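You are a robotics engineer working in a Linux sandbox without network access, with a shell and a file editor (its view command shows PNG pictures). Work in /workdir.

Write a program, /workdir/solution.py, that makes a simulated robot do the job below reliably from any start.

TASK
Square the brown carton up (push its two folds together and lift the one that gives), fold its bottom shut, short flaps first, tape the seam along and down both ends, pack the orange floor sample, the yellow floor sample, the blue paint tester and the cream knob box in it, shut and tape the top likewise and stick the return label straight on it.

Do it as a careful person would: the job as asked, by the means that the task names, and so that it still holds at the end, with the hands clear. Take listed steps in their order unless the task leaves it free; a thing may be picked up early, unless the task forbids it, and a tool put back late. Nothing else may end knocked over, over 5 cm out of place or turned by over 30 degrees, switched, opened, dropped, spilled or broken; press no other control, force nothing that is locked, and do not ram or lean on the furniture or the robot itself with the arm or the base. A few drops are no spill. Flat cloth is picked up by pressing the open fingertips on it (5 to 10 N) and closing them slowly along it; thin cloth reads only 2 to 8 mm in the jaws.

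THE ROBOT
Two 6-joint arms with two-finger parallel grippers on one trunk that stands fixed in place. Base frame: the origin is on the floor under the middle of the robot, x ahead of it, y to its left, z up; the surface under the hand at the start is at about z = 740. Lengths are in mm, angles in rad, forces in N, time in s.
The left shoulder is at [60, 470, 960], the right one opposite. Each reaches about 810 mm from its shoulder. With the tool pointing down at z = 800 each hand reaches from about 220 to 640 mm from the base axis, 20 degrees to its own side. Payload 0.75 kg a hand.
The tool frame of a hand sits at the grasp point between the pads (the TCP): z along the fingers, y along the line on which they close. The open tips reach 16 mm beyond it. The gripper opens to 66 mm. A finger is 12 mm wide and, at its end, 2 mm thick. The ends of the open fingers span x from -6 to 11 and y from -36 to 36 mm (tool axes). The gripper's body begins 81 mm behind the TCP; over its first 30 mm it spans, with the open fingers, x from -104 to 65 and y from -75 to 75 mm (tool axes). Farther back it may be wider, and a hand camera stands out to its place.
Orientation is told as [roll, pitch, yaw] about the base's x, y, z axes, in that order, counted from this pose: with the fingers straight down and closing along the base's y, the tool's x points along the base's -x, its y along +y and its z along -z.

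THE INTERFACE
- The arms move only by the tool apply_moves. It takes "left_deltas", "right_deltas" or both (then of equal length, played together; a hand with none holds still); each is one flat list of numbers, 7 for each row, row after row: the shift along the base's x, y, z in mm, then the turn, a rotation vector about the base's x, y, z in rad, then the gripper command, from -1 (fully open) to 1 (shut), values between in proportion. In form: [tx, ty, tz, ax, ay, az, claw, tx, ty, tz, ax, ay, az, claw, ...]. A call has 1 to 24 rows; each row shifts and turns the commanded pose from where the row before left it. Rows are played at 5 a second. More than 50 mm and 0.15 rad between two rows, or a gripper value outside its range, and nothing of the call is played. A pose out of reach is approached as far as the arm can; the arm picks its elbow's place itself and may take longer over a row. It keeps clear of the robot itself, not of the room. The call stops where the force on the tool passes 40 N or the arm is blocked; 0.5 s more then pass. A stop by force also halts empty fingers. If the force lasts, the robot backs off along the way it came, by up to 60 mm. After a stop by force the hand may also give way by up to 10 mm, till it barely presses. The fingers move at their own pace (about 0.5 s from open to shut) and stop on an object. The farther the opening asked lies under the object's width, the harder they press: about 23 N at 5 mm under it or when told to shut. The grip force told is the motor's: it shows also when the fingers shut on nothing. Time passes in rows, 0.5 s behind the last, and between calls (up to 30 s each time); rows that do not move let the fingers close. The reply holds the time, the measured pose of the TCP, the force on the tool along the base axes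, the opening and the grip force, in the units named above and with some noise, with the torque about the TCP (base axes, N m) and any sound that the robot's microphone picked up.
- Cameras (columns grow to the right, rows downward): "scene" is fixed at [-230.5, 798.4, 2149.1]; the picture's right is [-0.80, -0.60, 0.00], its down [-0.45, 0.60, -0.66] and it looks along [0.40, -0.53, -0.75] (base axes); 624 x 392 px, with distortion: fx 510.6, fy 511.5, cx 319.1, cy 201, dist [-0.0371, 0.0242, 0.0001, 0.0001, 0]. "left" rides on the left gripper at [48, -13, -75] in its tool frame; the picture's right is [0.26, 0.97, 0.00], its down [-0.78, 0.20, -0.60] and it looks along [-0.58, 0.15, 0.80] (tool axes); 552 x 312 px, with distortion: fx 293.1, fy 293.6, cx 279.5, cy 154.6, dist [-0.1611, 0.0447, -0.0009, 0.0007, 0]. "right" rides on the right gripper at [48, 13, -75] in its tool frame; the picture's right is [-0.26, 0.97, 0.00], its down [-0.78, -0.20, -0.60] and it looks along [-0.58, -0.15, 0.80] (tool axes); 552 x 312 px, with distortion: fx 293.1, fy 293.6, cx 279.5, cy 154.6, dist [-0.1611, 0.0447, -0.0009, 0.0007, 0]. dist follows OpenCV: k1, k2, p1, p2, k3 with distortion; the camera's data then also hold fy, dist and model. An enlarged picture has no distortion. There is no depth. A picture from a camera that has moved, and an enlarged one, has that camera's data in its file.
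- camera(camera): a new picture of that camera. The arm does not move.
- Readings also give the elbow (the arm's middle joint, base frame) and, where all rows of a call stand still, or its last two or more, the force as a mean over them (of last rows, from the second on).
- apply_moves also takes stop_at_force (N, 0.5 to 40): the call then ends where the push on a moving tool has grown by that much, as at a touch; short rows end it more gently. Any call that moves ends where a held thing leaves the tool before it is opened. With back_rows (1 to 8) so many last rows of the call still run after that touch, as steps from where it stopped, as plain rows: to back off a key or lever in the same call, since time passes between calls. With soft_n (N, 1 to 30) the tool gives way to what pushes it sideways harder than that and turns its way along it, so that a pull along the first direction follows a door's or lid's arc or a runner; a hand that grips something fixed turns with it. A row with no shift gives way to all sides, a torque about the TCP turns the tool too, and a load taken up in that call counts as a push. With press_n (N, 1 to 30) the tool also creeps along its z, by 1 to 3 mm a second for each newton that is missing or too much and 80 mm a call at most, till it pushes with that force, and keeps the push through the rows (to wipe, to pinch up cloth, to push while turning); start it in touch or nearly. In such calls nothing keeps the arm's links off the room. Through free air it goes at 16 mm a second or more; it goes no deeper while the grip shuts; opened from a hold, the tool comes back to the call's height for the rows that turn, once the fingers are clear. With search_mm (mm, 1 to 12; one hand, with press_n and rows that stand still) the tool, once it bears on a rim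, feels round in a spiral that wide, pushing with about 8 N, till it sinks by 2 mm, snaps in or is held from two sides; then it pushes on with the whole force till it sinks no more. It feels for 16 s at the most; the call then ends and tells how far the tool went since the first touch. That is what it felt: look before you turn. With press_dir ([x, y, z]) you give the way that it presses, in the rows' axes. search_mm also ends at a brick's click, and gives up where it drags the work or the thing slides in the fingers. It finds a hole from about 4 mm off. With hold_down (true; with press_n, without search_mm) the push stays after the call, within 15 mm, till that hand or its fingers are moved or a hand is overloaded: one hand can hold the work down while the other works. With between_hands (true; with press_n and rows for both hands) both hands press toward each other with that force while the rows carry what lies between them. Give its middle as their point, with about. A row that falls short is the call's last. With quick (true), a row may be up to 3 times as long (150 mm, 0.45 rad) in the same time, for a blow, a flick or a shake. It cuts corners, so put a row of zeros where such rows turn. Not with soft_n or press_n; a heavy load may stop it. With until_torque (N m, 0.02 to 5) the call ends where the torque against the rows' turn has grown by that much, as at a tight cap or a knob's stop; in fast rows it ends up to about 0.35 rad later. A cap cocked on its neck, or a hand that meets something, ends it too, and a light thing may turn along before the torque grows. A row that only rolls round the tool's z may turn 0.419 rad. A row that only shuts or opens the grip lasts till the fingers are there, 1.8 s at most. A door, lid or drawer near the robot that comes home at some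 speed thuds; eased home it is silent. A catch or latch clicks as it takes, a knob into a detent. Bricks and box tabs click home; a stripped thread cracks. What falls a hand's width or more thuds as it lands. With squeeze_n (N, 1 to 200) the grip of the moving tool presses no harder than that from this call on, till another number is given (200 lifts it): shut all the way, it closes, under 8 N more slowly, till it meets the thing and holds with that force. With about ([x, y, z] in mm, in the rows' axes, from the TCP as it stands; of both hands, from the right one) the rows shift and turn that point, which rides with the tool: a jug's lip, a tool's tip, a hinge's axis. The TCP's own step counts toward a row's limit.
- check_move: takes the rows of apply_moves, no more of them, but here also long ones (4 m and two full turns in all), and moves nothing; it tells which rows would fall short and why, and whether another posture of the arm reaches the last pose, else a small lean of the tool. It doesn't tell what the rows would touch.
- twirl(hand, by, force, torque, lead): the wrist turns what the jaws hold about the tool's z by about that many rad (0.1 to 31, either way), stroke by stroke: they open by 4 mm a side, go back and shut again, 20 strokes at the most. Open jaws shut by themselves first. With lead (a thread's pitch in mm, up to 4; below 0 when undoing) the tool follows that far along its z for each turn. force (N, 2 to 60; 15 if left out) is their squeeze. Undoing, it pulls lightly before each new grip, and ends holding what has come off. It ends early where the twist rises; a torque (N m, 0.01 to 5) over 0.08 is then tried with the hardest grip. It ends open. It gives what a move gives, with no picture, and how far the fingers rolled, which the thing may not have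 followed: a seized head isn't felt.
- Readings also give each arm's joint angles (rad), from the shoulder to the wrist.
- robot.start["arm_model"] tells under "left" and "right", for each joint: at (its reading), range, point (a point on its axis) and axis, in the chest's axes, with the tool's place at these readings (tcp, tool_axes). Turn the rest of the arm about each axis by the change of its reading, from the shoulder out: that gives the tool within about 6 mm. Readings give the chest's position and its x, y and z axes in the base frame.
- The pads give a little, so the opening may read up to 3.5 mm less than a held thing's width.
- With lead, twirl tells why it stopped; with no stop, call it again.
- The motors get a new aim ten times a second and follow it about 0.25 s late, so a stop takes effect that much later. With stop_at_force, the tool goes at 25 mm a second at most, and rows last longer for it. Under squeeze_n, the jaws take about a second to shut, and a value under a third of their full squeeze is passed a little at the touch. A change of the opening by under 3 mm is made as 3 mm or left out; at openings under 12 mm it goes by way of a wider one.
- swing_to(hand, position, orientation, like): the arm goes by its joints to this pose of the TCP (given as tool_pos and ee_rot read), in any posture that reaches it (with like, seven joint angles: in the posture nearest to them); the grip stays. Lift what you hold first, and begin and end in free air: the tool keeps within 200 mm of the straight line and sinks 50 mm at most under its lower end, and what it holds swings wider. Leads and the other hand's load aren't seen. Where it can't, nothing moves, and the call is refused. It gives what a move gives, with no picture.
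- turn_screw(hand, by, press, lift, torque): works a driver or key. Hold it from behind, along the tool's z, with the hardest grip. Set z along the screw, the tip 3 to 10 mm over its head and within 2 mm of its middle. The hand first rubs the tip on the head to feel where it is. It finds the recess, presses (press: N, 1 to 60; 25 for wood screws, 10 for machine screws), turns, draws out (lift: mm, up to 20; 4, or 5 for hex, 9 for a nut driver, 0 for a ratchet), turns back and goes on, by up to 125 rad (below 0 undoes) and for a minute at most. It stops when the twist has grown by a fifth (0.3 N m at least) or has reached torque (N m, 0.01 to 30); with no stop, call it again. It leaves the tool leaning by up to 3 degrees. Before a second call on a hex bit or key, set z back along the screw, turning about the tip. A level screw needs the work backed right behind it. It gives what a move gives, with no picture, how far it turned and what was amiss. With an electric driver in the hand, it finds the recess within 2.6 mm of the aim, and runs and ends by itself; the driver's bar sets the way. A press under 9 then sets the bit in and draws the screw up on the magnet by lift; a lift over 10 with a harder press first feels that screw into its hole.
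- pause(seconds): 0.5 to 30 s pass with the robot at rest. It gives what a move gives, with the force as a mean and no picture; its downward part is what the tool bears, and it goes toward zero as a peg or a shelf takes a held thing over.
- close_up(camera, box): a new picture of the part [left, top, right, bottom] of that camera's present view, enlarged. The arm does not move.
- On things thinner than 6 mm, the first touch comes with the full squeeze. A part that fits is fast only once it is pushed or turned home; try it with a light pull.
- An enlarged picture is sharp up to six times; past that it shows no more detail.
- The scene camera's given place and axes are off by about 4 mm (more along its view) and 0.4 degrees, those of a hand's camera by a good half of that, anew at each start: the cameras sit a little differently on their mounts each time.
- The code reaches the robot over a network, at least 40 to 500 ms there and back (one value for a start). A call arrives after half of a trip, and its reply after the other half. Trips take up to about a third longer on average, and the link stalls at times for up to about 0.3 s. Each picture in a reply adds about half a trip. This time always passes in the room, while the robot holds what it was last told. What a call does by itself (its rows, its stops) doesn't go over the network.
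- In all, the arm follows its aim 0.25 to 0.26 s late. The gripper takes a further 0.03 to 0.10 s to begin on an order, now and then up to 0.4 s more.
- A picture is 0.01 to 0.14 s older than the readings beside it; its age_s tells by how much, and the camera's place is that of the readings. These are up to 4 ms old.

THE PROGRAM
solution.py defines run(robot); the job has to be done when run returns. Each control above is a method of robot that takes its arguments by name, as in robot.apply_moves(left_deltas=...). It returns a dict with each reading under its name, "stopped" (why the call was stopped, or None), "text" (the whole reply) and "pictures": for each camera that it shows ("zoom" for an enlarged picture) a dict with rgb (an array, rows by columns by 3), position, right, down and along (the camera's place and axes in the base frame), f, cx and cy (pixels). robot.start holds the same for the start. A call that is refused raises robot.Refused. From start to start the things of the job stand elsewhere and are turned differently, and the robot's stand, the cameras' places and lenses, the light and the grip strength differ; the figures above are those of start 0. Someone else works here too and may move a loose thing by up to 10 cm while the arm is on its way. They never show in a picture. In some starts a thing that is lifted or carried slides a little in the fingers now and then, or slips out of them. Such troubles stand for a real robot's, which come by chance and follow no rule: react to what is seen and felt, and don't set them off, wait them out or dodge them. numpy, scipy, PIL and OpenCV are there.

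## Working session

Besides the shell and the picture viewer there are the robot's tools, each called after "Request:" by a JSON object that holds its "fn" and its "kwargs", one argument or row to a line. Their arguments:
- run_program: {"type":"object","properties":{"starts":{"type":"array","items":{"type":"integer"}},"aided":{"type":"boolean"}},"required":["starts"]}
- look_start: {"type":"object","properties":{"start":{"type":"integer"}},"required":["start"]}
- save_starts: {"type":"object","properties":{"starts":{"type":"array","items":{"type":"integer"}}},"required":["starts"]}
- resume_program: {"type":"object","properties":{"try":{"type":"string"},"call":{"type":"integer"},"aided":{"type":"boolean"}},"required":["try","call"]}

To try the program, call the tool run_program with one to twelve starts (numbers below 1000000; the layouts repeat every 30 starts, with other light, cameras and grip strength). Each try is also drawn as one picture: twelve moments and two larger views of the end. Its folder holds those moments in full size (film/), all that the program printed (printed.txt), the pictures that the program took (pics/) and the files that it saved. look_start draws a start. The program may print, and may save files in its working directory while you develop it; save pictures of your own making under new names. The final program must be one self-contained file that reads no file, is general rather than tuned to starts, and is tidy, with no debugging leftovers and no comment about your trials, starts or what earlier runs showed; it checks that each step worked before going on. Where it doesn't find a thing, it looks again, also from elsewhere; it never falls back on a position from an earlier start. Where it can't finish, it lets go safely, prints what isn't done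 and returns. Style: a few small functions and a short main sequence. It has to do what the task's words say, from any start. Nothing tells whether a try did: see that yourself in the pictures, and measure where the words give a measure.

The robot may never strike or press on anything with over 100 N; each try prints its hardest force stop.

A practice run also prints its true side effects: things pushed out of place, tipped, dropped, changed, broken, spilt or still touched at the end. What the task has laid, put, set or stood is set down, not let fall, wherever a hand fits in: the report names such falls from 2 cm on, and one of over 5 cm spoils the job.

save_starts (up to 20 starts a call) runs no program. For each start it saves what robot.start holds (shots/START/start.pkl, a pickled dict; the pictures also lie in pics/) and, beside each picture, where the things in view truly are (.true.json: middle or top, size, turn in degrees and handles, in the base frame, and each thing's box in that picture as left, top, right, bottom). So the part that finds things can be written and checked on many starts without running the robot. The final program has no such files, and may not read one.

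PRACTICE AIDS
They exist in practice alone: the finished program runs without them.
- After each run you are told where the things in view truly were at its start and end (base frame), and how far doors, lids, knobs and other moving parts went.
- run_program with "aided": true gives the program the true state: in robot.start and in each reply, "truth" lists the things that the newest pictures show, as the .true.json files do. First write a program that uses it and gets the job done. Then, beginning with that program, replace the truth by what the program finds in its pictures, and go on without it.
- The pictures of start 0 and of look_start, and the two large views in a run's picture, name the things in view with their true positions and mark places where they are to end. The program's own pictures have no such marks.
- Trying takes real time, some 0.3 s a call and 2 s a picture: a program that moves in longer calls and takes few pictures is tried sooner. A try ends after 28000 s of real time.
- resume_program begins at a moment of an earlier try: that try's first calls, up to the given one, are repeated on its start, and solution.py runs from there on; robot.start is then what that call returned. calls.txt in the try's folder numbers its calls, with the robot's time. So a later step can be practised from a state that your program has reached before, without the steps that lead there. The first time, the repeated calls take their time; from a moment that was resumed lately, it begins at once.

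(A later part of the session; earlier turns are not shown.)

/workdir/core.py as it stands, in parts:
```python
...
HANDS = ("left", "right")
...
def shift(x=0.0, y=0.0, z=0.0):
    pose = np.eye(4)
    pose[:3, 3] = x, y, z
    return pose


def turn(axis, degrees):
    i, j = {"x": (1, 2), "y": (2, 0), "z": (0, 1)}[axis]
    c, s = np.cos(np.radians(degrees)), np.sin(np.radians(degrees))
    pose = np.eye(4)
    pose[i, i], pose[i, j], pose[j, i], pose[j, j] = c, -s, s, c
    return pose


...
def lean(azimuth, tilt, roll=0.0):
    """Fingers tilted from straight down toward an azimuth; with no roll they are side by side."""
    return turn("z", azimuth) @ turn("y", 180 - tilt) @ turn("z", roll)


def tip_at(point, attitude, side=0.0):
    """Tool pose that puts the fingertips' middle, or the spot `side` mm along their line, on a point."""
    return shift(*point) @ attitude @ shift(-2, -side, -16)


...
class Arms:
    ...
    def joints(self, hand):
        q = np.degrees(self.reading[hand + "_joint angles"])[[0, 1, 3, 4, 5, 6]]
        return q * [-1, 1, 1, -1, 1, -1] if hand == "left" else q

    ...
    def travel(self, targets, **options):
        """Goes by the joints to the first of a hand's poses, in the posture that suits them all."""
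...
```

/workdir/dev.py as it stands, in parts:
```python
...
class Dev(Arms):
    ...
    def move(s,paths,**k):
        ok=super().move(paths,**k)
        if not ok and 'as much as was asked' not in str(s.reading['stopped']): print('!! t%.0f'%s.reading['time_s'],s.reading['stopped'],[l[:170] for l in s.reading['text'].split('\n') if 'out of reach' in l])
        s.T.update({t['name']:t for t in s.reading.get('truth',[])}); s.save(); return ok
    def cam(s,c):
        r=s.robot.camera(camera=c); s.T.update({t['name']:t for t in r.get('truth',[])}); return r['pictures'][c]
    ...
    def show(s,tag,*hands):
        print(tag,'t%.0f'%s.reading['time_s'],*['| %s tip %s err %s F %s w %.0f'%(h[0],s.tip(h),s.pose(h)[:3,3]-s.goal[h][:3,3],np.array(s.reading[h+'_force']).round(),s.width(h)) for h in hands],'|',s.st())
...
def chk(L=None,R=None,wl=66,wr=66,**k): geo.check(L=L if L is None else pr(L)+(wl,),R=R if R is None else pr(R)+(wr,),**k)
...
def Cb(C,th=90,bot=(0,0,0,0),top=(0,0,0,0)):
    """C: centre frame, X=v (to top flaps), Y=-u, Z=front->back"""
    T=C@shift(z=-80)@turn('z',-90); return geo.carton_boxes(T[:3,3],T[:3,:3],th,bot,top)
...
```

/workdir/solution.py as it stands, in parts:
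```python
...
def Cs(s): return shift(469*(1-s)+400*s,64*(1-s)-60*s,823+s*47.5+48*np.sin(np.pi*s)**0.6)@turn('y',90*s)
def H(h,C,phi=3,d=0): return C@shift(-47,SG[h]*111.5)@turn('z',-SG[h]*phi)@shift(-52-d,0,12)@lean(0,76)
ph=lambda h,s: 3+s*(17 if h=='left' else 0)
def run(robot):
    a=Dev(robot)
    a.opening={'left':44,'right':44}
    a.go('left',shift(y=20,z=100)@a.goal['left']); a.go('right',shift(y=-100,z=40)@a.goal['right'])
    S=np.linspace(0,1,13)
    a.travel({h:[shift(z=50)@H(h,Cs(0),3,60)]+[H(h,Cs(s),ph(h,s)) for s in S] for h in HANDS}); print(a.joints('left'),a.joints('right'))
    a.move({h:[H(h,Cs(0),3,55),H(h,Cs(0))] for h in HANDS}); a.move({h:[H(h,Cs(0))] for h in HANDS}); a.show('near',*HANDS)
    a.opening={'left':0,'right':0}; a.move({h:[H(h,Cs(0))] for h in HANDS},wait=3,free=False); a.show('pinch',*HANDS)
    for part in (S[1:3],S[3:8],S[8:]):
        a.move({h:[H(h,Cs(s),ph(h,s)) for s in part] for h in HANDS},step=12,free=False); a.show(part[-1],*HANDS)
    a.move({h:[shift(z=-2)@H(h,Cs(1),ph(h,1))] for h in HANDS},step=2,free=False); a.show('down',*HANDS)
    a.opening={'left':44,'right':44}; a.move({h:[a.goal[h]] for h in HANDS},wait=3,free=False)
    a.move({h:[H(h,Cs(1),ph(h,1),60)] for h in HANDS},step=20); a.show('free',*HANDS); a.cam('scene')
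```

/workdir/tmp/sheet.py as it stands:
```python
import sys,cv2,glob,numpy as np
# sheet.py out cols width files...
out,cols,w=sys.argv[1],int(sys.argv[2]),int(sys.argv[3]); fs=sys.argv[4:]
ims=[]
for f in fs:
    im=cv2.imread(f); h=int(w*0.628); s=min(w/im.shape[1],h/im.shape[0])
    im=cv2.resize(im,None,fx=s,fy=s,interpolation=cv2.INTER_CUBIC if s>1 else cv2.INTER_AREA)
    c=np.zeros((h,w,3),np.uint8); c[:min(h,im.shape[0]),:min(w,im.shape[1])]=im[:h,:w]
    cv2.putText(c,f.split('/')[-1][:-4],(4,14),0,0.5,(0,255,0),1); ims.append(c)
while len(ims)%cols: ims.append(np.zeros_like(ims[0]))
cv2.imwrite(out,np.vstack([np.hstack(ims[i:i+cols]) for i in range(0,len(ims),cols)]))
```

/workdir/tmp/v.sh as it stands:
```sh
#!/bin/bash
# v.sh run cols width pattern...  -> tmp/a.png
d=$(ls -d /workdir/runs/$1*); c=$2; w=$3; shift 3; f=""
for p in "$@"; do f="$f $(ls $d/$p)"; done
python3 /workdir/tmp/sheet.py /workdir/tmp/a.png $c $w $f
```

Request:
{"fn": "resume_program", "kwargs": {
  "try": "034_start20",
  "call": 52,
  "aided": true
}}

```text
start 20: the program ran to its end; ended at 129 s after 14 calls; force stops 0; side effects: none; picture: runs/047_start20/film.png
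truly, at the start (base frame, mm): brown carton middle [428.0, 70.0, 742.0], turned -90.0 degrees; orange floor sample middle [304.0, 298.0, 750.0], turned 29.0 degrees; brown carton inside top [383.0, 70.0, 823.0], turned -90.0 degrees; yellow floor sample middle [416.0, 275.0, 750.0], turned -92.0 degrees; blue paint tester middle [637.0, 248.0, 760.0], turned 18.0 degrees; cream knob box middle [484.0, 366.0, 759.0], turned -83.0 degrees; return label middle [648.0, -200.0, 815.0], turned -90.0 degrees; brown carton back bottom flap middle [337.0, -90.0, 751.0], turned to 0.0 degrees (shut 90.0, open 0.0); brown carton front bottom flap middle [337.0, 70.0, 742.0], turned to 0.0 degrees (shut 90.0, open 0.0); brown carton back wall middle [428.0, -90.0, 751.0], turned to 178.0 degrees (shut 90.0, open 0.0); brown carton left bottom flap middle [341.0, 100.0, 748.0], turned to 0.0 degrees (shut 90.0, open 0.0); brown carton left wall middle [428.0, 100.0, 748.0], turned to 2.0 degrees (shut 90.0, open 0.0); brown carton left top flap middle [515.0, 100.0, 748.0], turned to 0.0 degrees (shut 90.0, open 0.0); brown carton back top flap middle [519.0, -90.0, 751.0], turned to 0.0 degrees (shut 90.0, open 0.0); brown carton front top flap middle [519.0, 70.0, 742.0], turned to 0.0 degrees (shut 90.0, open 0.0); red tape gun middle [452.0, -318.0, 769.0], turned 5.0 degrees
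truly, at the end (base frame, mm): brown carton middle [498.0, 88.0, 742.0], turned -95.0 degrees; orange floor sample middle [304.0, 298.0, 750.0], turned 29.0 degrees; brown carton inside top [453.0, 92.0, 823.0], turned -95.0 degrees; yellow floor sample middle [417.0, 276.0, 750.0], turned -92.0 degrees; blue paint tester middle [637.0, 248.0, 760.0], turned 18.0 degrees; cream knob box middle [484.0, 366.0, 759.0], turned -83.0 degrees; return label middle [648.0, -200.0, 815.0], turned -90.0 degrees; brown carton back bottom flap middle [413.0, 84.0, 929.0], turned to -35.8 degrees (shut 90.0, open 0.0); brown carton back wall middle [497.0, 77.0, 905.0], turned to 94.0 degrees (shut 90.0, open 0.0); brown carton back top flap middle [588.0, 69.0, 905.0], turned to -0.1 degrees (shut 90.0, open 0.0); brown carton left bottom flap middle [420.0, 204.0, 824.0], turned to -2.9 degrees (shut 90.0, open 0.0); brown carton right bottom flap middle [400.0, -23.0, 823.0], turned to -2.2 degrees (shut 90.0, open 0.0); brown carton left wall middle [507.0, 194.0, 824.0], turned to 86.0 degrees (shut 90.0, open 0.0); brown carton right wall middle [487.0, -29.0, 823.0], turned to 86.0 degrees (shut 90.0, open 0.0); brown carton front bottom flap middle [407.0, 96.0, 742.0], turned to 0.5 degrees (shut 90.0, open 0.0); brown carton left top flap middle [594.0, 186.0, 824.0], turned to -0.2 degrees (shut 90.0, open 0.0)
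truly, parts that move: brown carton back bottom flap turns from 90 (shut) to 0 (open) degrees: 0 at the start, -37.6 to 0 on the way, -35.8 at the end; brown carton front bottom flap turns from 90 (shut) to 0 (open) degrees: 0 at the start, 0 to 0.5 on the way, 0.5 at the end; brown carton back wall turns from 90 (shut) to 0 (open) degrees: 178 at the start, 86.5 to 178 on the way, 94 at the end; brown carton left bottom flap turns from 90 (shut) to 0 (open) degrees: 0 at the start, -2.9 to 0 on the way, -2.9 at the end; brown carton left wall turns from 90 (shut) to 0 (open) degrees: 2 at the start, 2 to 93.5 on the way, 86 at the end; brown carton left top flap turns from 90 (shut) to 0 (open) degrees: 0 at the start, -0.2 to 0 on the way, -0.2 at the end; brown carton back top flap turns from 90 (shut) to 0 (open) degrees: 0 at the start, -0.1 to 0 on the way, -0.1 at the end; brown carton front top flap turns from 90 (shut) to 0 (open) degrees: 0 at the start, 0 to 0 on the way, 0 at the end
NO RESUME MATCH 60.09999999999995
[ -78.1   23.9  134.4   97.9   71.7 -157. ] [ 81.9  35.4 105.4 -87.7  72.  137.7]
!! t115 None ["left hand out of reach, approached as far as the arm can: row 2 (row 2: the arm would meet the robot's body; short by 3.0 mm and 0.0 rad)", "right hand out of reach, approached as far as the arm can: row 2 (row 2: the arm would meet the robot's body; short by 3.0 mm and 0.0 rad)"]
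near t116 | l tip [384.9 178.9 825.1] err [-0.2  1.4 -4. ] F [-2.  4.  3.] w 44 | r tip [387.5 -48.  823.3] err [ 2.4  1.5 -5.9] F [-2. -4.  4.] w 44 | [491.0, 89.0, 742.0] -95.0 0  bbf:-36 lbf:-3 lw:94 rbf:-2 rw:94
pinch t117 | l tip [385.4 175.8 825.5] err [ 0.3 -1.5 -3.6] F [-2.  2.  1.] w 0 | r tip [386.4 -48.5 819.9] err [ 1.3  1.  -9.2] F [ 1.  4. -5.] w 0 | [491.0, 89.0, 742.0] -95.0 0  bbf:-36 lbf:-3 lw:92 rbf:-2 rw:92
0.16666666666666666 t119 | l tip [379.8 156.9 889.2] err [ 1.6 -1.6 -1. ] F [ 0.  1. -5.] w 0 | r tip [377.  -69.  888.6] err [-1.   1.2 -1.6] F [ 3.  6. -3.] w 0 | [491.0, 89.0, 742.0] -95.0 0  bbf:-36 lbf:-3 lw:92 rbf:-2 rw:92
0.5833333333333333 t122 | l tip [384.7 110.3 965.2] err [ 1.6 -1.3 -2.1] F [-5.  5. -2.] w 0 | r tip [ 381.8 -119.7  965.6] err [-0.6  2.3 -2.4] F [-1. -2. -4.] w 0 | [498.0, 88.0, 742.0] -95.0 0  bbf:-38 lbf:-3 lw:86 rbf:-2 rw:86
1.0 t125 | l tip [407.6  63.6 948.2] err [ 1.4 -0.5 -4.1] F [-8.  7. -2.] w 0 | r tip [ 405.7 -171.5  955.5] err [-0.4  1.9  1.1] F [-6. -5. -2.] w 0 | [498.0, 88.0, 742.0] -95.0 0  bbf:-38 lbf:-3 lw:86 rbf:-2 rw:86
down t126 | l tip [409.3  62.  945.8] err [ 3.1 -2.1 -4.5] F [-4.  2.  0.] w 0 | r tip [ 405.7 -170.6  952.2] err [-0.3  2.8 -0.2] F [2. 0. 2.] w 0 | [498.0, 88.0, 742.0] -95.0 0  bbf:-38 lbf:-3 lw:86 rbf:-2 rw:86
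free t129 | l tip [410.3  81.7 998.6] err [  4.3  -3.1 -10. ] F [ 0.  0. -3.] w 44 | r tip [ 406.6 -173.4 1012.5] err [ 0.6  3.3 -1.9] F [-2. -1. -3.] w 44 | [498.0, 88.0, 742.0] -95.0 0  bbf:-36 lbf:-3 lw:86 rbf:-2 rw:86
```

```bash
cd /workdir; sed -i 's/shift(-52-d,0,12)@lean(0,76)/shift(-54-d,0,22+d*0.2)@lean(0,76)/; s/shift(z=50)@H(h,Cs(0),3,60)/shift(z=170)@H(h,Cs(0),3,70)/; s/\[H(h,Cs(0),3,55),H(h,Cs(0))\]/[shift(z=30)@H(h,Cs(0),3,70),H(h,Cs(0),3,55),H(h,Cs(0))]/; s/shift(y=-100,z=40)/shift(x=-20,y=-100,z=100)/' solution.py; tmp/v.sh 047 4 400 'film/*'
```

```text
(no output)
```

Request:
{"fn": "resume_program", "kwargs": {
  "try": "034_start20",
  "call": 52,
  "aided": true
}}

```text
start 20: the program ran to its end; ended at 130 s after 14 calls; force stops 0; side effects: none; picture: runs/048_start20/film.png
truly, at the start (base frame, mm): brown carton middle [428.0, 70.0, 742.0], turned -90.0 degrees; orange floor sample middle [304.0, 298.0, 750.0], turned 29.0 degrees; brown carton inside top [383.0, 70.0, 823.0], turned -90.0 degrees; yellow floor sample middle [416.0, 275.0, 750.0], turned -92.0 degrees; blue paint tester middle [637.0, 248.0, 760.0], turned 18.0 degrees; cream knob box middle [484.0, 366.0, 759.0], turned -83.0 degrees; return label middle [648.0, -200.0, 815.0], turned -90.0 degrees; brown carton back bottom flap middle [337.0, -90.0, 751.0], turned to 0.0 degrees (shut 90.0, open 0.0); brown carton front bottom flap middle [337.0, 70.0, 742.0], turned to 0.0 degrees (shut 90.0, open 0.0); brown carton back wall middle [428.0, -90.0, 751.0], turned to 178.0 degrees (shut 90.0, open 0.0); brown carton left bottom flap middle [341.0, 100.0, 748.0], turned to 0.0 degrees (shut 90.0, open 0.0); brown carton left wall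 middle [428.0, 100.0, 748.0], turned to 2.0 degrees (shut 90.0, open 0.0); brown carton left top flap middle [515.0, 100.0, 748.0], turned to 0.0 degrees (shut 90.0, open 0.0); brown carton back top flap middle [519.0, -90.0, 751.0], turned to 0.0 degrees (shut 90.0, open 0.0); brown carton front top flap middle [519.0, 70.0, 742.0], turned to 0.0 degrees (shut 90.0, open 0.0); red tape gun middle [452.0, -318.0, 769.0], turned 5.0 degrees
truly, at the end (base frame, mm): brown carton middle [313.0, -46.0, 871.0], turned -90.0 degrees; orange floor sample middle [304.0, 298.0, 750.0], turned 29.0 degrees; yellow floor sample middle [416.0, 275.0, 750.0], turned -92.0 degrees; blue paint tester middle [637.0, 248.0, 760.0], turned 18.0 degrees; cream knob box middle [484.0, 366.0, 759.0], turned -83.0 degrees; return label middle [648.0, -200.0, 815.0], turned -90.0 degrees; brown carton left bottom flap middle [395.0, 68.0, 959.0], turned to -5.1 degrees (shut 90.0, open 0.0); brown carton right bottom flap middle [393.0, -162.0, 959.0], turned to -2.7 degrees (shut 90.0, open 0.0); brown carton left wall middle [395.0, 64.0, 871.0], turned to 89.4 degrees (shut 90.0, open 0.0); brown carton back bottom flap middle [500.0, -49.0, 955.0], turned to -36.4 degrees (shut 90.0, open 0.0); brown carton right wall middle [394.0, -160.0, 871.0], turned to 89.4 degrees (shut 90.0, open 0.0); brown carton front bottom flap middle [313.0, -46.0, 963.0], turned to 0.3 degrees (shut 90.0, open 0.0); brown carton back wall middle [476.0, -49.0, 871.0], turned to 90.6 degrees (shut 90.0, open 0.0); brown carton left top flap middle [395.0, 64.0, 784.0], turned to -0.2 degrees (shut 90.0, open 0.0); brown carton right top flap middle [393.0, -159.0, 784.0], turned to 0.5 degrees (shut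 90.0, open 0.0); brown carton back top flap middle [476.0, -49.0, 780.0], turned to 0.4 degrees (shut 90.0, open 0.0)
truly, parts that move: brown carton back bottom flap turns from 90 (shut) to 0 (open) degrees: 0 at the start, -36.4 to 0 on the way, -36.4 at the end; brown carton front bottom flap turns from 90 (shut) to 0 (open) degrees: 0 at the start, 0 to 0.3 on the way, 0.3 at the end; brown carton back wall turns from 90 (shut) to 0 (open) degrees: 178 at the start, 87.7 to 178 on the way, 90.6 at the end; brown carton left bottom flap turns from 90 (shut) to 0 (open) degrees: 0 at the start, -17.8 to 0 on the way, -5.1 at the end; brown carton left wall turns from 90 (shut) to 0 (open) degrees: 2 at the start, 2 to 92.3 on the way, 89.4 at the end; brown carton left top flap turns from 90 (shut) to 0 (open) degrees: 0 at the start, -0.2 to 0 on the way, -0.2 at the end; brown carton back top flap turns from 90 (shut) to 0 (open) degrees: 0 at the start, -0.1 to 0.4 on the way, 0.4 at the end; brown carton front top flap turns from 90 (shut) to 0 (open) degrees: 0 at the start, 0 to 0 on the way, 0 at the end
NO RESUME MATCH 60.09999999999995
[ -80.5   -1.7  130.4   86.    72.2 -125.6] [ 83.8  18.3 100.6 -80.1  76.4 115.4]
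near t117 | l tip [383.6 177.3 838.2] err [ 0.5 -0.1 -0.9] F [-2.  4.  3.] w 44 | r tip [384.6 -49.6 838.4] err [ 1.5 -0.2 -0.8] F [-0. -5.  4.] w 44 | [469.0, 64.0, 742.0] -90.0 0  bbf:-36 lbf:-3 lw:92 rbf:-4 rw:92
pinch t118 | l tip [382.2 173.9 838.7] err [-0.9 -3.4 -0.5] F [-1.  1.  3.] w 2 | r tip [382.2 -46.5 839.2] err [-0.9  2.9  0. ] F [-1. -5.  2.] w 2 | [467.0, 68.0, 742.0] -91.0 0  bbf:-36 lbf:-2 lw:90 rbf:-5 rw:90
0.16666666666666666 t120 | l tip [376.5 155.  901.2] err [-2.4 -3.7  0.7] F [ 0. -1. -5.] w 2 | r tip [372.9 -64.3 898.4] err [-5.8  5.8 -2.1] F [ 2.  7. -3.] w 2 | [430.0, 47.0, 784.0] -91.0 15  bbf:-36 lbf:-4 lw:91 rbf:-5 rw:91
0.5833333333333333 t123 | l tip [388.6 110.2 972.7] err [-1.4 -1.8 -2.3] F [-5.  5. -4.] w 2 | r tip [ 383.7 -115.2  974.4] err [-5.6  6.8 -1.3] F [-4. -4. -3.] w 2 | [354.0, -5.0, 849.0] -91.0 54  bbf:-36 lbf:-10 lw:91 rbf:-4 rw:91
1.0 t125 | l tip [413.9  63.4 950. ] err [-2.3 -1.7 -4. ] F [-9.  6. -2.] w 2 | r tip [ 412.3 -167.6  957.4] err [-3.9  5.9  1. ] F [-6. -4. -1.] w 2 | [312.0, -57.0, 878.0] -90.0 92  bbf:-36 lbf:-17 lw:91 rbf:-3 rw:91
down t126 | l tip [414.8  62.2 950. ] err [-1.4 -2.8 -2. ] F [-5.  2.  2.] w 2 | r tip [ 414.7 -169.2  955.4] err [-1.5  4.3  1. ] F [2. 0. 4.] w 2 | [313.0, -58.0, 876.0] -90.0 92  bbf:-36 lbf:-18 lw:90 rbf:-3 rw:90
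free t130 | l tip [ 429.1   83.6 1006.3] err [ 0.9 -1.9 -4.1] F [-9.  7. -3.] w 44 | r tip [ 426.5 -171.6 1016.5] err [-1.6  5.2  0.2] F [-8. -5. -4.] w 44 | [313.0, -46.0, 871.0] -90.0 90  bbf:-36 lbf:-5 lw:89 rbf:-3 rw:89
```

```bash
cd /workdir
tail -3 runs/048_start20/calls.txt; cat >> dev.py <<'E'

def Sb(S,bot=(0,0,0,0),top=(0,0,0,0)):
    """S: frame at the middle of the upper short-flap hinges, x away, y left; standing on top flaps"""
    return Cb(S@shift(z=-47)@turn('y',90),90,bot,top)
def touch(point,normal,att,half=2):
    """tool pose whose nearest fingertip corner lies on the surface through point"""
    c=np.array([[x,y,0] for x in(-6,6) for y in(-half,half)])@att[:3,:3].T
    return tip_at(np.array(point)-np.array(normal)*(c@normal).min(),att)
E
cat > solution.py <<'E'
import sys
sys.path.insert(0,'/workdir')
from dev import *
SG={'left':1,'right':-1}
S=shift(394.5,-47.5,918)
def P(h,phi,r=35,off=0):
    s,c=np.sin(np.radians(phi)),np.cos(np.radians(phi)); n=np.array([0,SG[h]*c,s])
    return S@touch(np.array([0,SG[h]*(110-r*s),r*c])+n*(3+off),n,lean(-90*SG[h],np.interp(phi,(0,60,130),(45,35,18)),180))
def run(robot):
    a=Dev(robot)
    a.opening={'left':0,'right':0}
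    a.move({h:[shift(-20,SG[h]*40,20)@a.goal[h]] for h in HANDS})
    a.travel({h:[P(h,0,110,50)]+[P(h,p) for p in range(0,131,10)] for h in HANDS}); print(a.joints('left'),a.joints('right'))
    a.move({h:[P(h,0,40,30),P(h,0,40,14)] for h in HANDS}); a.show('near',*HANDS)
    for part in (range(0,31,10),range(40,61,10),range(70,91,10),range(100,111,10),(120,),(130,),(140,)):
        a.move({h:[P(h,p) for p in part] for h in HANDS},step=5,free=False); a.show(part[-1],*HANDS)
    a.move({h:[a.goal[h]] for h in HANDS},wait=15,free=False); a.show('held',*HANDS)
    a.move({h:[P(h,p) for p in (120,100,80)]+[P(h,80,35,60)] for h in HANDS},step=10); a.show('free',*HANDS); a.cam('scene')
E
python3 - <<'E'
import sys; sys.path.insert(0,'/workdir')
from solution import *
chk(L=P('left',0,110,50),R=P('right',0,110,50))
for p in (0,45,90,130,140): chk(L=P('left',p),R=P('right',p),wl=0,wr=0,things=Sb(S,(0,p,-36,p)),lim=25)
E
```

```text
64 128.3 s apply_moves
65 129.7 s apply_moves
66 129.7 s camera
 l d=445 q=[ -30.    7.   97.  -45.   59. -102.] [] r d=413 q=[ 17.   0. 105.  47.  67.  90.] [] LR []
 l d=440 q=[-36.  17.  98. -51.  47. -96.] [(9, 'f+1_2', 'left_b'), (9, 'f-1_2', 'left_b'), (17, 'f+1_3', 'left_b')] r d=394 q=[ 24.   9. 110.  53.  54.  84.] [(9, 'f+1_2', 'right_b'), (9, 'f-1_2', 'right_b'), (17, 'f+1_3', 'right_b')] LR []
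 l d=473 q=[ -42.   21.   88.  -37.   49. -112.] [(19, 'f+1_2', 'left_b'), (19, 'f-1_2', 'left_b')] r d=420 q=[ 31.  12. 103.  42.  52.  98.] [(19, 'f+1_2', 'right_b'), (19, 'f-1_2', 'right_b')] LR []
 l d=501 q=[ -45.   27.   80.  -23.   55. -125.] [(13, 'rail', 'front_b'), (14, 'f+1_2', 'left_b'), (14, 'f-1_2', 'left_b')] r d=442 q=[ 36.  16.  97.  28.  53. 112.] [(13, 'rail', 'front_b'), (14, 'f+1_2', 'right_b'), (14, 'f-1_2', 'right_b')] LR []
 l d=520 q=[ -48.   32.   73.  -14.   62. -133.] [(5, 'f+1_2', 'left_b'), (5, 'f-1_2', 'left_b'), (5, 'rail', 'front_b')] r d=458 q=[ 40.  20.  93.  17.  57. 122.] [(5, 'f+1_2', 'right_b'), (5, 'f-1_2', 'right_b'), (5, 'rail', 'front_b')] LR []
 l d=517 q=[ -48.   32.   74.  -14.   61. -132.] [(1, 'f+1_2', 'left_b'), (1, 'f-1_2', 'left_b'), (5, 'rail', 'front_b')] r d=454 q=[ 39.  20.  94.  17.  56. 121.] [(1, 'f+1_2', 'right_b'), (1, 'f-1_2', 'right_b'), (5, 'rail', 'front_b')] LR []
```

Request:
{"fn": "resume_program", "kwargs": {
  "try": "048_start20",
  "call": 66,
  "aided": true
}}

```text
start 20: the program ran to its end; ended at 155 s after 13 calls; force stops 0; side effects: none; picture: runs/049_start20/film.png
truly, at the start (base frame, mm): brown carton middle [428.0, 70.0, 742.0], turned -90.0 degrees; orange floor sample middle [304.0, 298.0, 750.0], turned 29.0 degrees; brown carton inside top [383.0, 70.0, 823.0], turned -90.0 degrees; yellow floor sample middle [416.0, 275.0, 750.0], turned -92.0 degrees; blue paint tester middle [637.0, 248.0, 760.0], turned 18.0 degrees; cream knob box middle [484.0, 366.0, 759.0], turned -83.0 degrees; return label middle [648.0, -200.0, 815.0], turned -90.0 degrees; brown carton back bottom flap middle [337.0, -90.0, 751.0], turned to 0.0 degrees (shut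 90.0, open 0.0); brown carton front bottom flap middle [337.0, 70.0, 742.0], turned to 0.0 degrees (shut 90.0, open 0.0); brown carton back wall middle [428.0, -90.0, 751.0], turned to 178.0 degrees (shut 90.0, open 0.0); brown carton left bottom flap middle [341.0, 100.0, 748.0], turned to 0.0 degrees (shut 90.0, open 0.0); brown carton left wall middle [428.0, 100.0, 748.0], turned to 2.0 degrees (shut 90.0, open 0.0); brown carton left top flap middle [515.0, 100.0, 748.0], turned to 0.0 degrees (shut 90.0, open 0.0); brown carton back top flap middle [519.0, -90.0, 751.0], turned to 0.0 degrees (shut 90.0, open 0.0); brown carton front top flap middle [519.0, 70.0, 742.0], turned to 0.0 degrees (shut 90.0, open 0.0); red tape gun middle [452.0, -318.0, 769.0], turned 5.0 degrees
truly, at the end (base frame, mm): brown carton middle [312.0, -46.0, 871.0], turned -90.0 degrees; orange floor sample middle [304.0, 298.0, 750.0], turned 29.0 degrees; yellow floor sample middle [416.0, 275.0, 750.0], turned -92.0 degrees; blue paint tester middle [637.0, 248.0, 760.0], turned 18.0 degrees; cream knob box middle [484.0, 366.0, 759.0], turned -83.0 degrees; return label middle [648.0, -200.0, 815.0], turned -90.0 degrees; brown carton left bottom flap middle [394.0, 26.0, 934.0], turned to 67.3 degrees (shut 90.0, open 0.0); brown carton right bottom flap middle [395.0, -122.0, 931.0], turned to 71.5 degrees (shut 90.0, open 0.0); brown carton left wall middle [395.0, 63.0, 871.0], turned to 88.3 degrees (shut 90.0, open 0.0); brown carton right wall middle [393.0, -161.0, 871.0], turned to 88.3 degrees (shut 90.0, open 0.0); brown carton front bottom flap middle [312.0, -46.0, 963.0], turned to 0.3 degrees (shut 90.0, open 0.0); brown carton back bottom flap middle [500.0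, -52.0, 955.0], turned to -36.4 degrees (shut 90.0, open 0.0); brown carton back wall middle [476.0, -52.0, 871.0], turned to 91.7 degrees (shut 90.0, open 0.0); brown carton left top flap middle [395.0, 63.0, 784.0], turned to -0.2 degrees (shut 90.0, open 0.0); brown carton back top flap middle [475.0, -52.0, 780.0], turned to 0.7 degrees (shut 90.0, open 0.0); brown carton front top flap middle [313.0, -46.0, 780.0], turned to 1.2 degrees (shut 90.0, open 0.0)
truly, parts that move: brown carton back bottom flap turns from 90 (shut) to 0 (open) degrees: 0 at the start, -36.4 to 0 on the way, -36.4 at the end; brown carton front bottom flap turns from 90 (shut) to 0 (open) degrees: 0 at the start, 0 to 0.3 on the way, 0.3 at the end; brown carton back wall turns from 90 (shut) to 0 (open) degrees: 178 at the start, 87.7 to 178 on the way, 91.7 at the end; brown carton left bottom flap turns from 90 (shut) to 0 (open) degrees: 0 at the start, -17.8 to 116.9 on the way, 67.3 at the end; brown carton left wall turns from 90 (shut) to 0 (open) degrees: 2 at the start, 2 to 92.3 on the way, 88.3 at the end; brown carton left top flap turns from 90 (shut) to 0 (open) degrees: 0 at the start, -0.2 to 0 on the way, -0.2 at the end; brown carton back top flap turns from 90 (shut) to 0 (open) degrees: 0 at the start, -0.6 to 0.7 on the way, 0.7 at the end; brown carton front top flap turns from 90 (shut) to 0 (open) degrees: 0 at the start, 0 to 1.2 on the way, 1.2 at the end
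[ -31.4    6.7   95.3  -42.2   59.6 -105.1] [ 17.8   0.1 104.2  44.9  67.5  93.2]
near t138 | l tip [390.1  85.6 957.1] err [-4.4  1.8 -0.9] F [-4.  2. -0.] w 0 | r tip [ 392.  -178.9  957.4] err [-2.4 -0.1 -0.6] F [-4. -2. -1.] w 0 | [313.0, -46.0, 871.0] -90.0 90  bbf:-36 lbf:-5 lw:89 rbf:-3 rw:89
30 t141 | l tip [408.7  60.6 950. ] err [13.8 11.2 -0.8] F [-5.  9.  0.] w 0 | r tip [ 405.1 -157.5  950.7] err [ 10.1 -13.   -0. ] F [-4. -9.  0.] w 0 | [313.0, -46.0, 871.0] -90.0 90  bbf:-36 lbf:13 lw:89 rbf:14 rw:89
60 t142 | l tip [413.8  46.8 942. ] err [18.7 12.8  3.4] F [-3. 10.  2.] w 0 | r tip [ 408.1 -141.9  941.2] err [ 13.  -12.8   2.7] F [-6. -9.  4.] w 0 | [313.0, -46.0, 871.0] -90.0 90  bbf:-36 lbf:38 lw:89 rbf:43 rw:89
90 t144 | l tip [412.4  36.4 931.6] err [17.4  9.1  7.7] F [-4. 10.  6.] w 0 | r tip [ 406.4 -133.   930.4] err [ 11.4 -10.5   6.6] F [-5. -8.  7.] w 0 | [311.0, -46.0, 871.0] -90.0 90  bbf:-36 lbf:64 lw:89 rbf:70 rw:89
110 t146 | l tip [411.   33.1 922.9] err [16.   6.2 10. ] F [-2.  7.  6.] w 0 | r tip [ 404.9 -129.9  919.5] err [10.  -7.8  6.7] F [-3. -7.  8.] w 0 | [310.0, -46.0, 871.0] -90.0 90  bbf:-36 lbf:85 lw:89 rbf:96 rw:89
120 t146 | l tip [409.   32.7 916.6] err [14.2  4.6  9.4] F [-3.  8.  7.] w 0 | r tip [ 402.8 -128.3  914.3] err [ 8.  -5.   7.1] F [-3. -5.  7.] w 0 | [308.0, -46.0, 871.0] -90.0 90  bbf:-36 lbf:99 lw:89 rbf:107 rw:89
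130 t147 | l tip [407.3  33.3 912.4] err [12.4  3.1 10.6] F [-3.  6.  7.] w 0 | r tip [ 400.8 -127.4  908.9] err [ 6.  -2.   7.1] F [-1. -4.  6.] w 0 | [306.0, -46.0, 871.0] -90.0 90  bbf:-36 lbf:109 lw:89 rbf:115 rw:89
140 t148 | l tip [397.8  28.1 907.5] err [ 3.2 -5.  10.7] F [ 4. -4.  5.] w 0 | r tip [ 393.4 -124.2  901.9] err [-1.2  4.1  5.1] F [0. 3. 6.] w 0 | [310.0, -46.0, 871.0] -90.0 90  bbf:-36 lbf:116 lw:88 rbf:123 rw:88
held t152 | l tip [395.3  26.4 906.2] err [ 0.8 -6.7  9.4] F [ 2. -5.  6.] w 0 | r tip [ 392.7 -124.   900.7] err [-1.9  4.3  3.9] F [-0.  2.  6.] w 0 | [310.0, -46.0, 871.0] -90.0 90  bbf:-36 lbf:117 lw:88 rbf:124 rw:88
free t155 | l tip [398.7  38.2 982.5] err [ 4.3 -1.3 -5.6] F [-0. -1. -4.] w 0 | r tip [ 396.1 -134.9  984.5] err [ 1.6 -0.5 -3.6] F [ 1.  1. -3.] w 0 | [312.0, -46.0, 871.0] -90.0 90  bbf:-36 lbf:67 lw:88 rbf:72 rw:88
```

```bash
cd /workdir
cat > solution.py <<'E'
import sys
sys.path.insert(0,'/workdir')
from dev import *
SG={'left':1,'right':-1}
S=shift(394,-49,918)
def N(h,phi): return np.array([-SG[h]*np.cos(np.radians(phi)),0,np.sin(np.radians(phi))])
def P(h,phi,r=52,off=0):
    s,c=np.sin(np.radians(phi)),np.cos(np.radians(phi)); n=N(h,phi)
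    return S@touch(np.array([-SG[h]*(80-r*s),SG[h]*5,3.5+r*c])+n*(3+off),n,lean(-90*SG[h],45,180) if h=='right' else lean(-70,45,180))
def run(robot):
    a=Dev(robot)
    a.move({h:[shift(0,SG[h]*40,70)@a.goal[h]] for h in HANDS})
    a.move({'left':[shift(z=90)@P('left',0,52,30),P('left',0,52,30)],'right':[shift(z=90)@P('right',0,40,70),P('right',0,40,70)]}); a.show('near',*HANDS)
    a.move({'left':[P('left',0,52,6)],'right':[P('right',0,45,12)]},step=8,free=False); a.show('near',*HANDS)
    for part in ((0,10),(20,),(30,),(40,50),(60,70),(80,90)):
        a.move({h:[P(h,p) for p in part] for h in HANDS},push={h:[-N(h,p)*np.interp(p,(0,40),(1.5,3.5)) for p in part] for h in HANDS},step=5,free=False); a.show(part[-1],*HANDS)
    a.cam('scene'); a.cam('left')
E
python3 - <<'E'
import sys; sys.path.insert(0,'/workdir')
from solution import *
chk(L=P('left',0,52,30),R=P('right',0,40,70),wl=0,wr=0,things=Sb(S,(0,70,-36,70)))
for p in (0,45,70,90): chk(L=P('left',p),R=P('right',p),wl=0,wr=0,things=Sb(S,(p,80,p,80)),lim=25)
E
```

```text
 l d=437 q=[ -66.   13.   99.   -7.   23. -170.] !! [] r d=575 q=[ 28.  45.  48.  42.  68. 109.] [(1, 'f-1_4', 'back_b'), (7, 'f-1_3', 'back_b'), (9, 'f-1_5', 'back_b')] LR []
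 l d=449 q=[ -62.   16.   96.  -13.   25. -162.] [(-7, 'f-1_2', 'front_b'), (-6, 'f-1_3', 'front_b'), (-3, 'f-1_4', 'front_b')] r d=521 q=[ 32.  30.  73.  45.  59. 104.] [(-5, 'f-1_2', 'back_b'), (-5, 'f-1_3', 'back_b'), (-5, 'f-1_4', 'back_b')] LR []
 l d=463 q=[ -58.   20.   91.  -20.   26. -153.] [(4, 'f-1_2', 'front_b'), (9, 'f-1_3', 'front_b'), (12, 'f+1_2', 'front_b')] r d=489 q=[ 34.  24.  84.  47.  53. 101.] [(-1, 'f-1_2', 'back_b'), (1, 'f-1_3', 'back_b'), (6, 'f-1_4', 'back_b')] LR []
 l d=465 q=[ -56.   22.   91.  -24.   25. -148.] [(8, 'f-1_2', 'front_b'), (11, 'f+1_2', 'front_b'), (15, 'f-1_3', 'front_b')] r d=472 q=[35. 23. 89. 49. 50. 98.] [(5, 'f-1_2', 'back_b'), (9, 'f+1_2', 'back_b'), (11, 'f-1_3', 'back_b')] LR []
 l d=464 q=[ -56.   24.   91.  -27.   23. -144.] [(0, 'f-1_2', 'left_b'), (3, 'f+1_2', 'left_b'), (7, 'f+1_3', 'left_b')] r d=463 q=[36. 24. 92. 51. 47. 95.] [(1, 'f+1_2', 'right_b'), (1, 'f-1_2', 'right_b'), (9, 'f+1_2', 'back_b')] LR []
```

```bash
cd /workdir; sed -i 's/lean(-70,45,180)/lean(-80,45,180)/; s/P(.left.,0,52,6)/P("left",0,52,14)/' solution.py; python3 - <<'E'
import sys; sys.path.insert(0,'/workdir')
from solution import *
chk(L=P('left',0,52,30),R=P('right',0,40,70),wl=0,wr=0,things=Sb(S,(0,70,-36,70)))
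for p in (0,90): chk(L=P('left',p),R=P('right',p),wl=0,wr=0,things=Sb(S,(p,80,p,80)),lim=25)
E
```

```text
 l d=442 q=[ -62.   14.   98.  -28.   27. -142.] [(14, 'rail', 'front_b')] r d=575 q=[ 28.  45.  48.  42.  68. 109.] [(1, 'f-1_4', 'back_b'), (7, 'f-1_3', 'back_b'), (9, 'f-1_5', 'back_b')] LR []
 l d=456 q=[ -59.   17.   94.  -31.   30. -137.] [(-11, 'f-1_3', 'front_b'), (-9, 'f-1_2', 'front_b'), (-5, 'f-1_4', 'front_b')] r d=521 q=[ 32.  30.  73.  45.  59. 104.] [(-5, 'f-1_2', 'back_b'), (-5, 'f-1_3', 'back_b'), (-5, 'f-1_4', 'back_b')] LR []
 l d=473 q=[ -52.   26.   89.  -40.   30. -123.] [(0, 'f-1_2', 'left_b'), (2, 'f+1_2', 'left_b'), (8, 'f+1_3', 'left_b')] r d=463 q=[36. 24. 92. 51. 47. 95.] [(1, 'f+1_2', 'right_b'), (1, 'f-1_2', 'right_b'), (9, 'f+1_2', 'back_b')] LR []
```

Request:
{"fn": "resume_program", "kwargs": {
  "try": "049_start20",
  "call": 79,
  "aided": true
}}

```text
start 20: the program ran to its end; ended at 172 s after 11 calls; force stops 0; side effects: sample carton back bottom is still touched; sample carton front bottom is still touched; picture: runs/050_start20/film.png
truly, at the start (base frame, mm): brown carton middle [428.0, 70.0, 742.0], turned -90.0 degrees; orange floor sample middle [304.0, 298.0, 750.0], turned 29.0 degrees; brown carton inside top [383.0, 70.0, 823.0], turned -90.0 degrees; yellow floor sample middle [416.0, 275.0, 750.0], turned -92.0 degrees; blue paint tester middle [637.0, 248.0, 760.0], turned 18.0 degrees; cream knob box middle [484.0, 366.0, 759.0], turned -83.0 degrees; return label middle [648.0, -200.0, 815.0], turned -90.0 degrees; brown carton back bottom flap middle [337.0, -90.0, 751.0], turned to 0.0 degrees (shut 90.0, open 0.0); brown carton front bottom flap middle [337.0,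 70.0, 742.0], turned to 0.0 degrees (shut 90.0, open 0.0); brown carton back wall middle [428.0, -90.0, 751.0], turned to 178.0 degrees (shut 90.0, open 0.0); brown carton left bottom flap middle [341.0, 100.0, 748.0], turned to 0.0 degrees (shut 90.0, open 0.0); brown carton left wall middle [428.0, 100.0, 748.0], turned to 2.0 degrees (shut 90.0, open 0.0); brown carton left top flap middle [515.0, 100.0, 748.0], turned to 0.0 degrees (shut 90.0, open 0.0); brown carton back top flap middle [519.0, -90.0, 751.0], turned to 0.0 degrees (shut 90.0, open 0.0); brown carton front top flap middle [519.0, 70.0, 742.0], turned to 0.0 degrees (shut 90.0, open 0.0); red tape gun middle [452.0, -318.0, 769.0], turned 5.0 degrees
truly, at the end (base frame, mm): brown carton middle [329.0, -52.0, 872.0], turned -111.0 degrees; orange floor sample middle [304.0, 298.0, 750.0], turned 29.0 degrees; brown carton inside top [405.0, -82.0, 916.0], turned -111.0 degrees; yellow floor sample middle [416.0, 275.0, 750.0], turned -92.0 degrees; blue paint tester middle [637.0, 248.0, 760.0], turned 18.0 degrees; cream knob box middle [484.0, 366.0, 759.0], turned -83.0 degrees; return label middle [648.0, -200.0, 815.0], turned -90.0 degrees; brown carton front bottom flap middle [333.0, -53.0, 963.0], turned to 6.0 degrees (shut 90.0, open 0.0); brown carton back bottom flap middle [477.0, -110.0, 963.0], turned to 6.8 degrees (shut 90.0, open 0.0); brown carton back wall middle [482.0, -112.0, 871.0], turned to 90.2 degrees (shut 90.0, open 0.0); brown carton left bottom flap middle [433.0, -13.0, 934.0], turned to 68.0 degrees (shut 90.0, open 0.0); brown carton right bottom flap middle [379.0, -150.0, 931.0], turned to 71.5 degrees (shut 90.0, open 0.0); brown carton left wall middle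 [446.0, 22.0, 872.0], turned to 89.8 degrees (shut 90.0, open 0.0); brown carton front top flap middle [330.0, -52.0, 780.0], turned to 1.0 degrees (shut 90.0, open 0.0); brown carton back top flap middle [481.0, -112.0, 780.0], turned to 0.8 degrees (shut 90.0, open 0.0); brown carton left top flap middle [447.0, 22.0, 784.0], turned to -0.2 degrees (shut 90.0, open 0.0)
truly, parts that move: brown carton back bottom flap turns from 90 (shut) to 0 (open) degrees: 0 at the start, -36.4 to 6.8 on the way, 6.8 at the end; brown carton front bottom flap turns from 90 (shut) to 0 (open) degrees: 0 at the start, 0 to 7.4 on the way, 6 at the end; brown carton back wall turns from 90 (shut) to 0 (open) degrees: 178 at the start, 89.5 to 178 on the way, 90.2 at the end; brown carton left bottom flap turns from 90 (shut) to 0 (open) degrees: 0 at the start, -5.1 to 116.9 on the way, 68 at the end; brown carton left wall turns from 90 (shut) to 0 (open) degrees: 2 at the start, 2 to 90.5 on the way, 89.8 at the end; brown carton left top flap turns from 90 (shut) to 0 (open) degrees: 0 at the start, -0.2 to 0 on the way, -0.2 at the end; brown carton back top flap turns from 90 (shut) to 0 (open) degrees: 0 at the start, -0.1 to 1 on the way, 0.8 at the end; brown carton front top flap turns from 90 (shut) to 0 (open) degrees: 0 at the start, 0 to 1.9 on the way, 1 at the end
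near t159 | l tip [271.3 -42.9 978.3] err [-7.1  1.1  4.8] F [-0. -2.  3.] w 0 | r tip [547.3 -54.9 948.6] err [ -1.7  -0.9 -12.9] F [12.  6.  0.] w 0 | [311.0, -45.0, 871.0] -91.0 90  bbf:-36 ftf:1 lbf:67 lw:88 rbf:72 rw:88
near t161 | l tip [290.6 -45.8 971.2] err [-3.6 -1.8 -2.3] F [-5.  5. -1.] w 0 | r tip [496.1 -59.  975.5] err [ 4.8 -5.   9. ] F [11.  4.  1.] w 0 | [300.0, -43.0, 871.0] -96.0 90  bbf:-9 fbf:5 ftf:1 lbf:67 lw:90 rbf:71 rw:90
10 t163 | l tip [308.1 -48.2 970.5] err [-9.7 -4.2 -3. ] F [-11.   9.   1.] w 0 | r tip [484.  -67.5 977. ] err [ 12.9 -13.5   3.4] F [16.  2. -1.] w 0 | [313.0, -44.0, 871.0] -100.0 90  bbf:6 btf:1 fbf:7 lbf:67 lw:90 rbf:72 rw:90
20 t164 | l tip [310.6 -50.4 970.4] err [-15.5  -6.3  -1.8] F [-12.  11.   2.] w 0 | r tip [483.9 -75.7 977.1] err [ 20.9 -21.6   4.7] F [16.  0.  1.] w 0 | [314.0, -46.0, 871.0] -102.0 90  bbf:6 btf:1 fbf:7 lbf:67 lw:90 rbf:72 rw:90
30 t165 | l tip [315.1 -52.8 970.2] err [-18.9  -8.7   0.6] F [-16.  15.   6.] w 0 | r tip [484.1 -84.7 977.4] err [ 29.1 -30.6   7.5] F [19. -3.  3.] w 0 | [318.0, -48.0, 871.0] -105.0 90  bbf:6 fbf:7 ftf:1 lbf:67 lw:90 rbf:72 rw:90
50 t166 | l tip [322.6 -56.8 969.8] err [-26.1 -12.6   9.4] F [-21.  20.  12.] w 0 | r tip [485.7 -98.9 978. ] err [ 44.9 -44.8  17.3] F [25. -6. 10.] w 0 | [324.0, -50.0, 871.0] -109.0 90  bbf:6 fbf:7 ftf:2 lbf:68 lw:90 rbf:72 rw:90
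!! t168 stopped in row 4 (right hand): the arm was blocked (hand on something outside); the commanded pose is now the measured one []
70 t168 | l tip [324.6 -60.7 967.7] err [0. 0. 0.] F [ 1. -1.  1.] w 0 | r tip [ 488.5 -106.2  980. ] err [0. 0. 0.] F [-6. -4. -2.] w 0 | [328.0, -52.0, 871.0] -111.0 90  bbf:6 fbf:6 ftf:1 lbf:68 lw:90 rbf:72 rw:90
!! t172 stopped in row 19 (right hand): the arm was blocked (hand on something outside); the commanded pose is now the measured one []
90 t172 | l tip [321.  -62.1 953.9] err [0. 0. 0.] F [ 0. -2.  0.] w 0 | r tip [ 492.5 -104.9  969.8] err [0. 0. 0.] F [ 2. -1. -0.] w 0 | [329.0, -51.0, 872.0] -112.0 90  bbf:7 fbf:6 ftf:1 lbf:68 lw:90 rbf:72 rw:90
```

```bash
cd /workdir
cat > solution.py <<'E'
import sys
sys.path.insert(0,'/workdir')
from dev import *
SG={'left':1,'right':-1}
S=shift(394,-49,918)
def N(h,phi): return np.array([0,SG[h]*np.cos(np.radians(phi)),np.sin(np.radians(phi))])
def P(h,phi,r=45,off=0):
    s,c=np.sin(np.radians(phi)),np.cos(np.radians(phi)); n=N(h,phi)
    return S@touch(np.array([3,SG[h]*(110-r*s),r*c])+n*(3+off),n,lean(-90*SG[h],np.interp(phi,(0,90,130,155),(45,25,15,3)),180))
def run(robot):
    a=Dev(robot)
    a.move({h:[P(h,70,45,20)] for h in HANDS}); a.show('near',*HANDS)
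    for part in ((70,90,110),(120,130),(140,),(150,),(160,)):
        a.move({h:[P(h,p) for p in part] for h in HANDS},push={h:[-N(h,p)*5 for p in part] for h in HANDS},step=5,free=False); a.show(part[-1],*HANDS)
    a.move({h:[a.goal[h]] for h in HANDS},wait=15,free=False); a.show('held',*HANDS); a.cam('scene')
    part=(140,120,100,80)
    a.move({h:[P(h,p) for p in part]+[P(h,80,45,60)] for h in HANDS},push={h:[0,0,0] for h in HANDS},step=10); a.show('free',*HANDS)
    robot.pause(seconds=10); a.cam('scene'); a.move({h:[a.goal[h]] for h in HANDS});a.show('later')
E
python3 - <<'E'
import sys; sys.path.insert(0,'/workdir')
from solution import *
for p in (90,130,140,150,160): chk(L=P('left',p),R=P('right',p),wl=0,wr=0,things=Sb(S,(0,p,-36,p)),lim=25)
E
```

```text
 l d=519 q=[ -47.   30.   73.  -20.   59. -129.] [(9, 'rail', 'front_b'), (15, 'f+1_2', 'left_b'), (15, 'f-1_2', 'left_b')] r d=456 q=[ 38.  18.  94.  24.  55. 116.] [(9, 'rail', 'front_b'), (15, 'f+1_2', 'right_b'), (15, 'f-1_2', 'right_b')] LR []
 l d=535 q=[ -49.   36.   67.  -11.   66. -136.] [(6, 'f+1_2', 'left_b'), (6, 'f-1_2', 'left_b'), (8, 'rail', 'front_b')] r d=469 q=[ 41.  22.  90.  13.  59. 125.] [(6, 'f+1_2', 'right_b'), (6, 'f-1_2', 'right_b'), (8, 'rail', 'front_b')] LR []
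 l d=545 q=[ -50.   38.   63.   -7.   71. -138.] [(4, 'f+1_2', 'left_b'), (4, 'f-1_2', 'left_b'), (8, 'f+1_3', 'left_b')] r d=477 q=[ 42.  24.  88.   9.  62. 129.] [(4, 'f+1_2', 'right_b'), (4, 'f-1_2', 'right_b'), (8, 'f+1_3', 'right_b')] LR []
 l d=553 q=[ -51.   41.   59.   -3.   76. -140.] [(2, 'f+1_2', 'left_b'), (2, 'f-1_2', 'left_b'), (5, 'f+1_3', 'left_b')] r d=484 q=[ 43.  26.  85.   4.  65. 132.] [(2, 'f+1_2', 'right_b'), (2, 'f-1_2', 'right_b'), (5, 'f+1_3', 'right_b')] LR []
 l d=554 q=[ -51.   41.   59.   -2.   78. -141.] [(-1, 'f+1_2', 'left_b'), (-1, 'f-1_2', 'left_b'), (0, 'f+1_3', 'left_b')] r d=485 q=[ 44.  26.  85.   2.  67. 133.] [(-1, 'f+1_2', 'right_b'), (-1, 'f-1_2', 'right_b'), (0, 'f+1_3', 'right_b')] LR []
```

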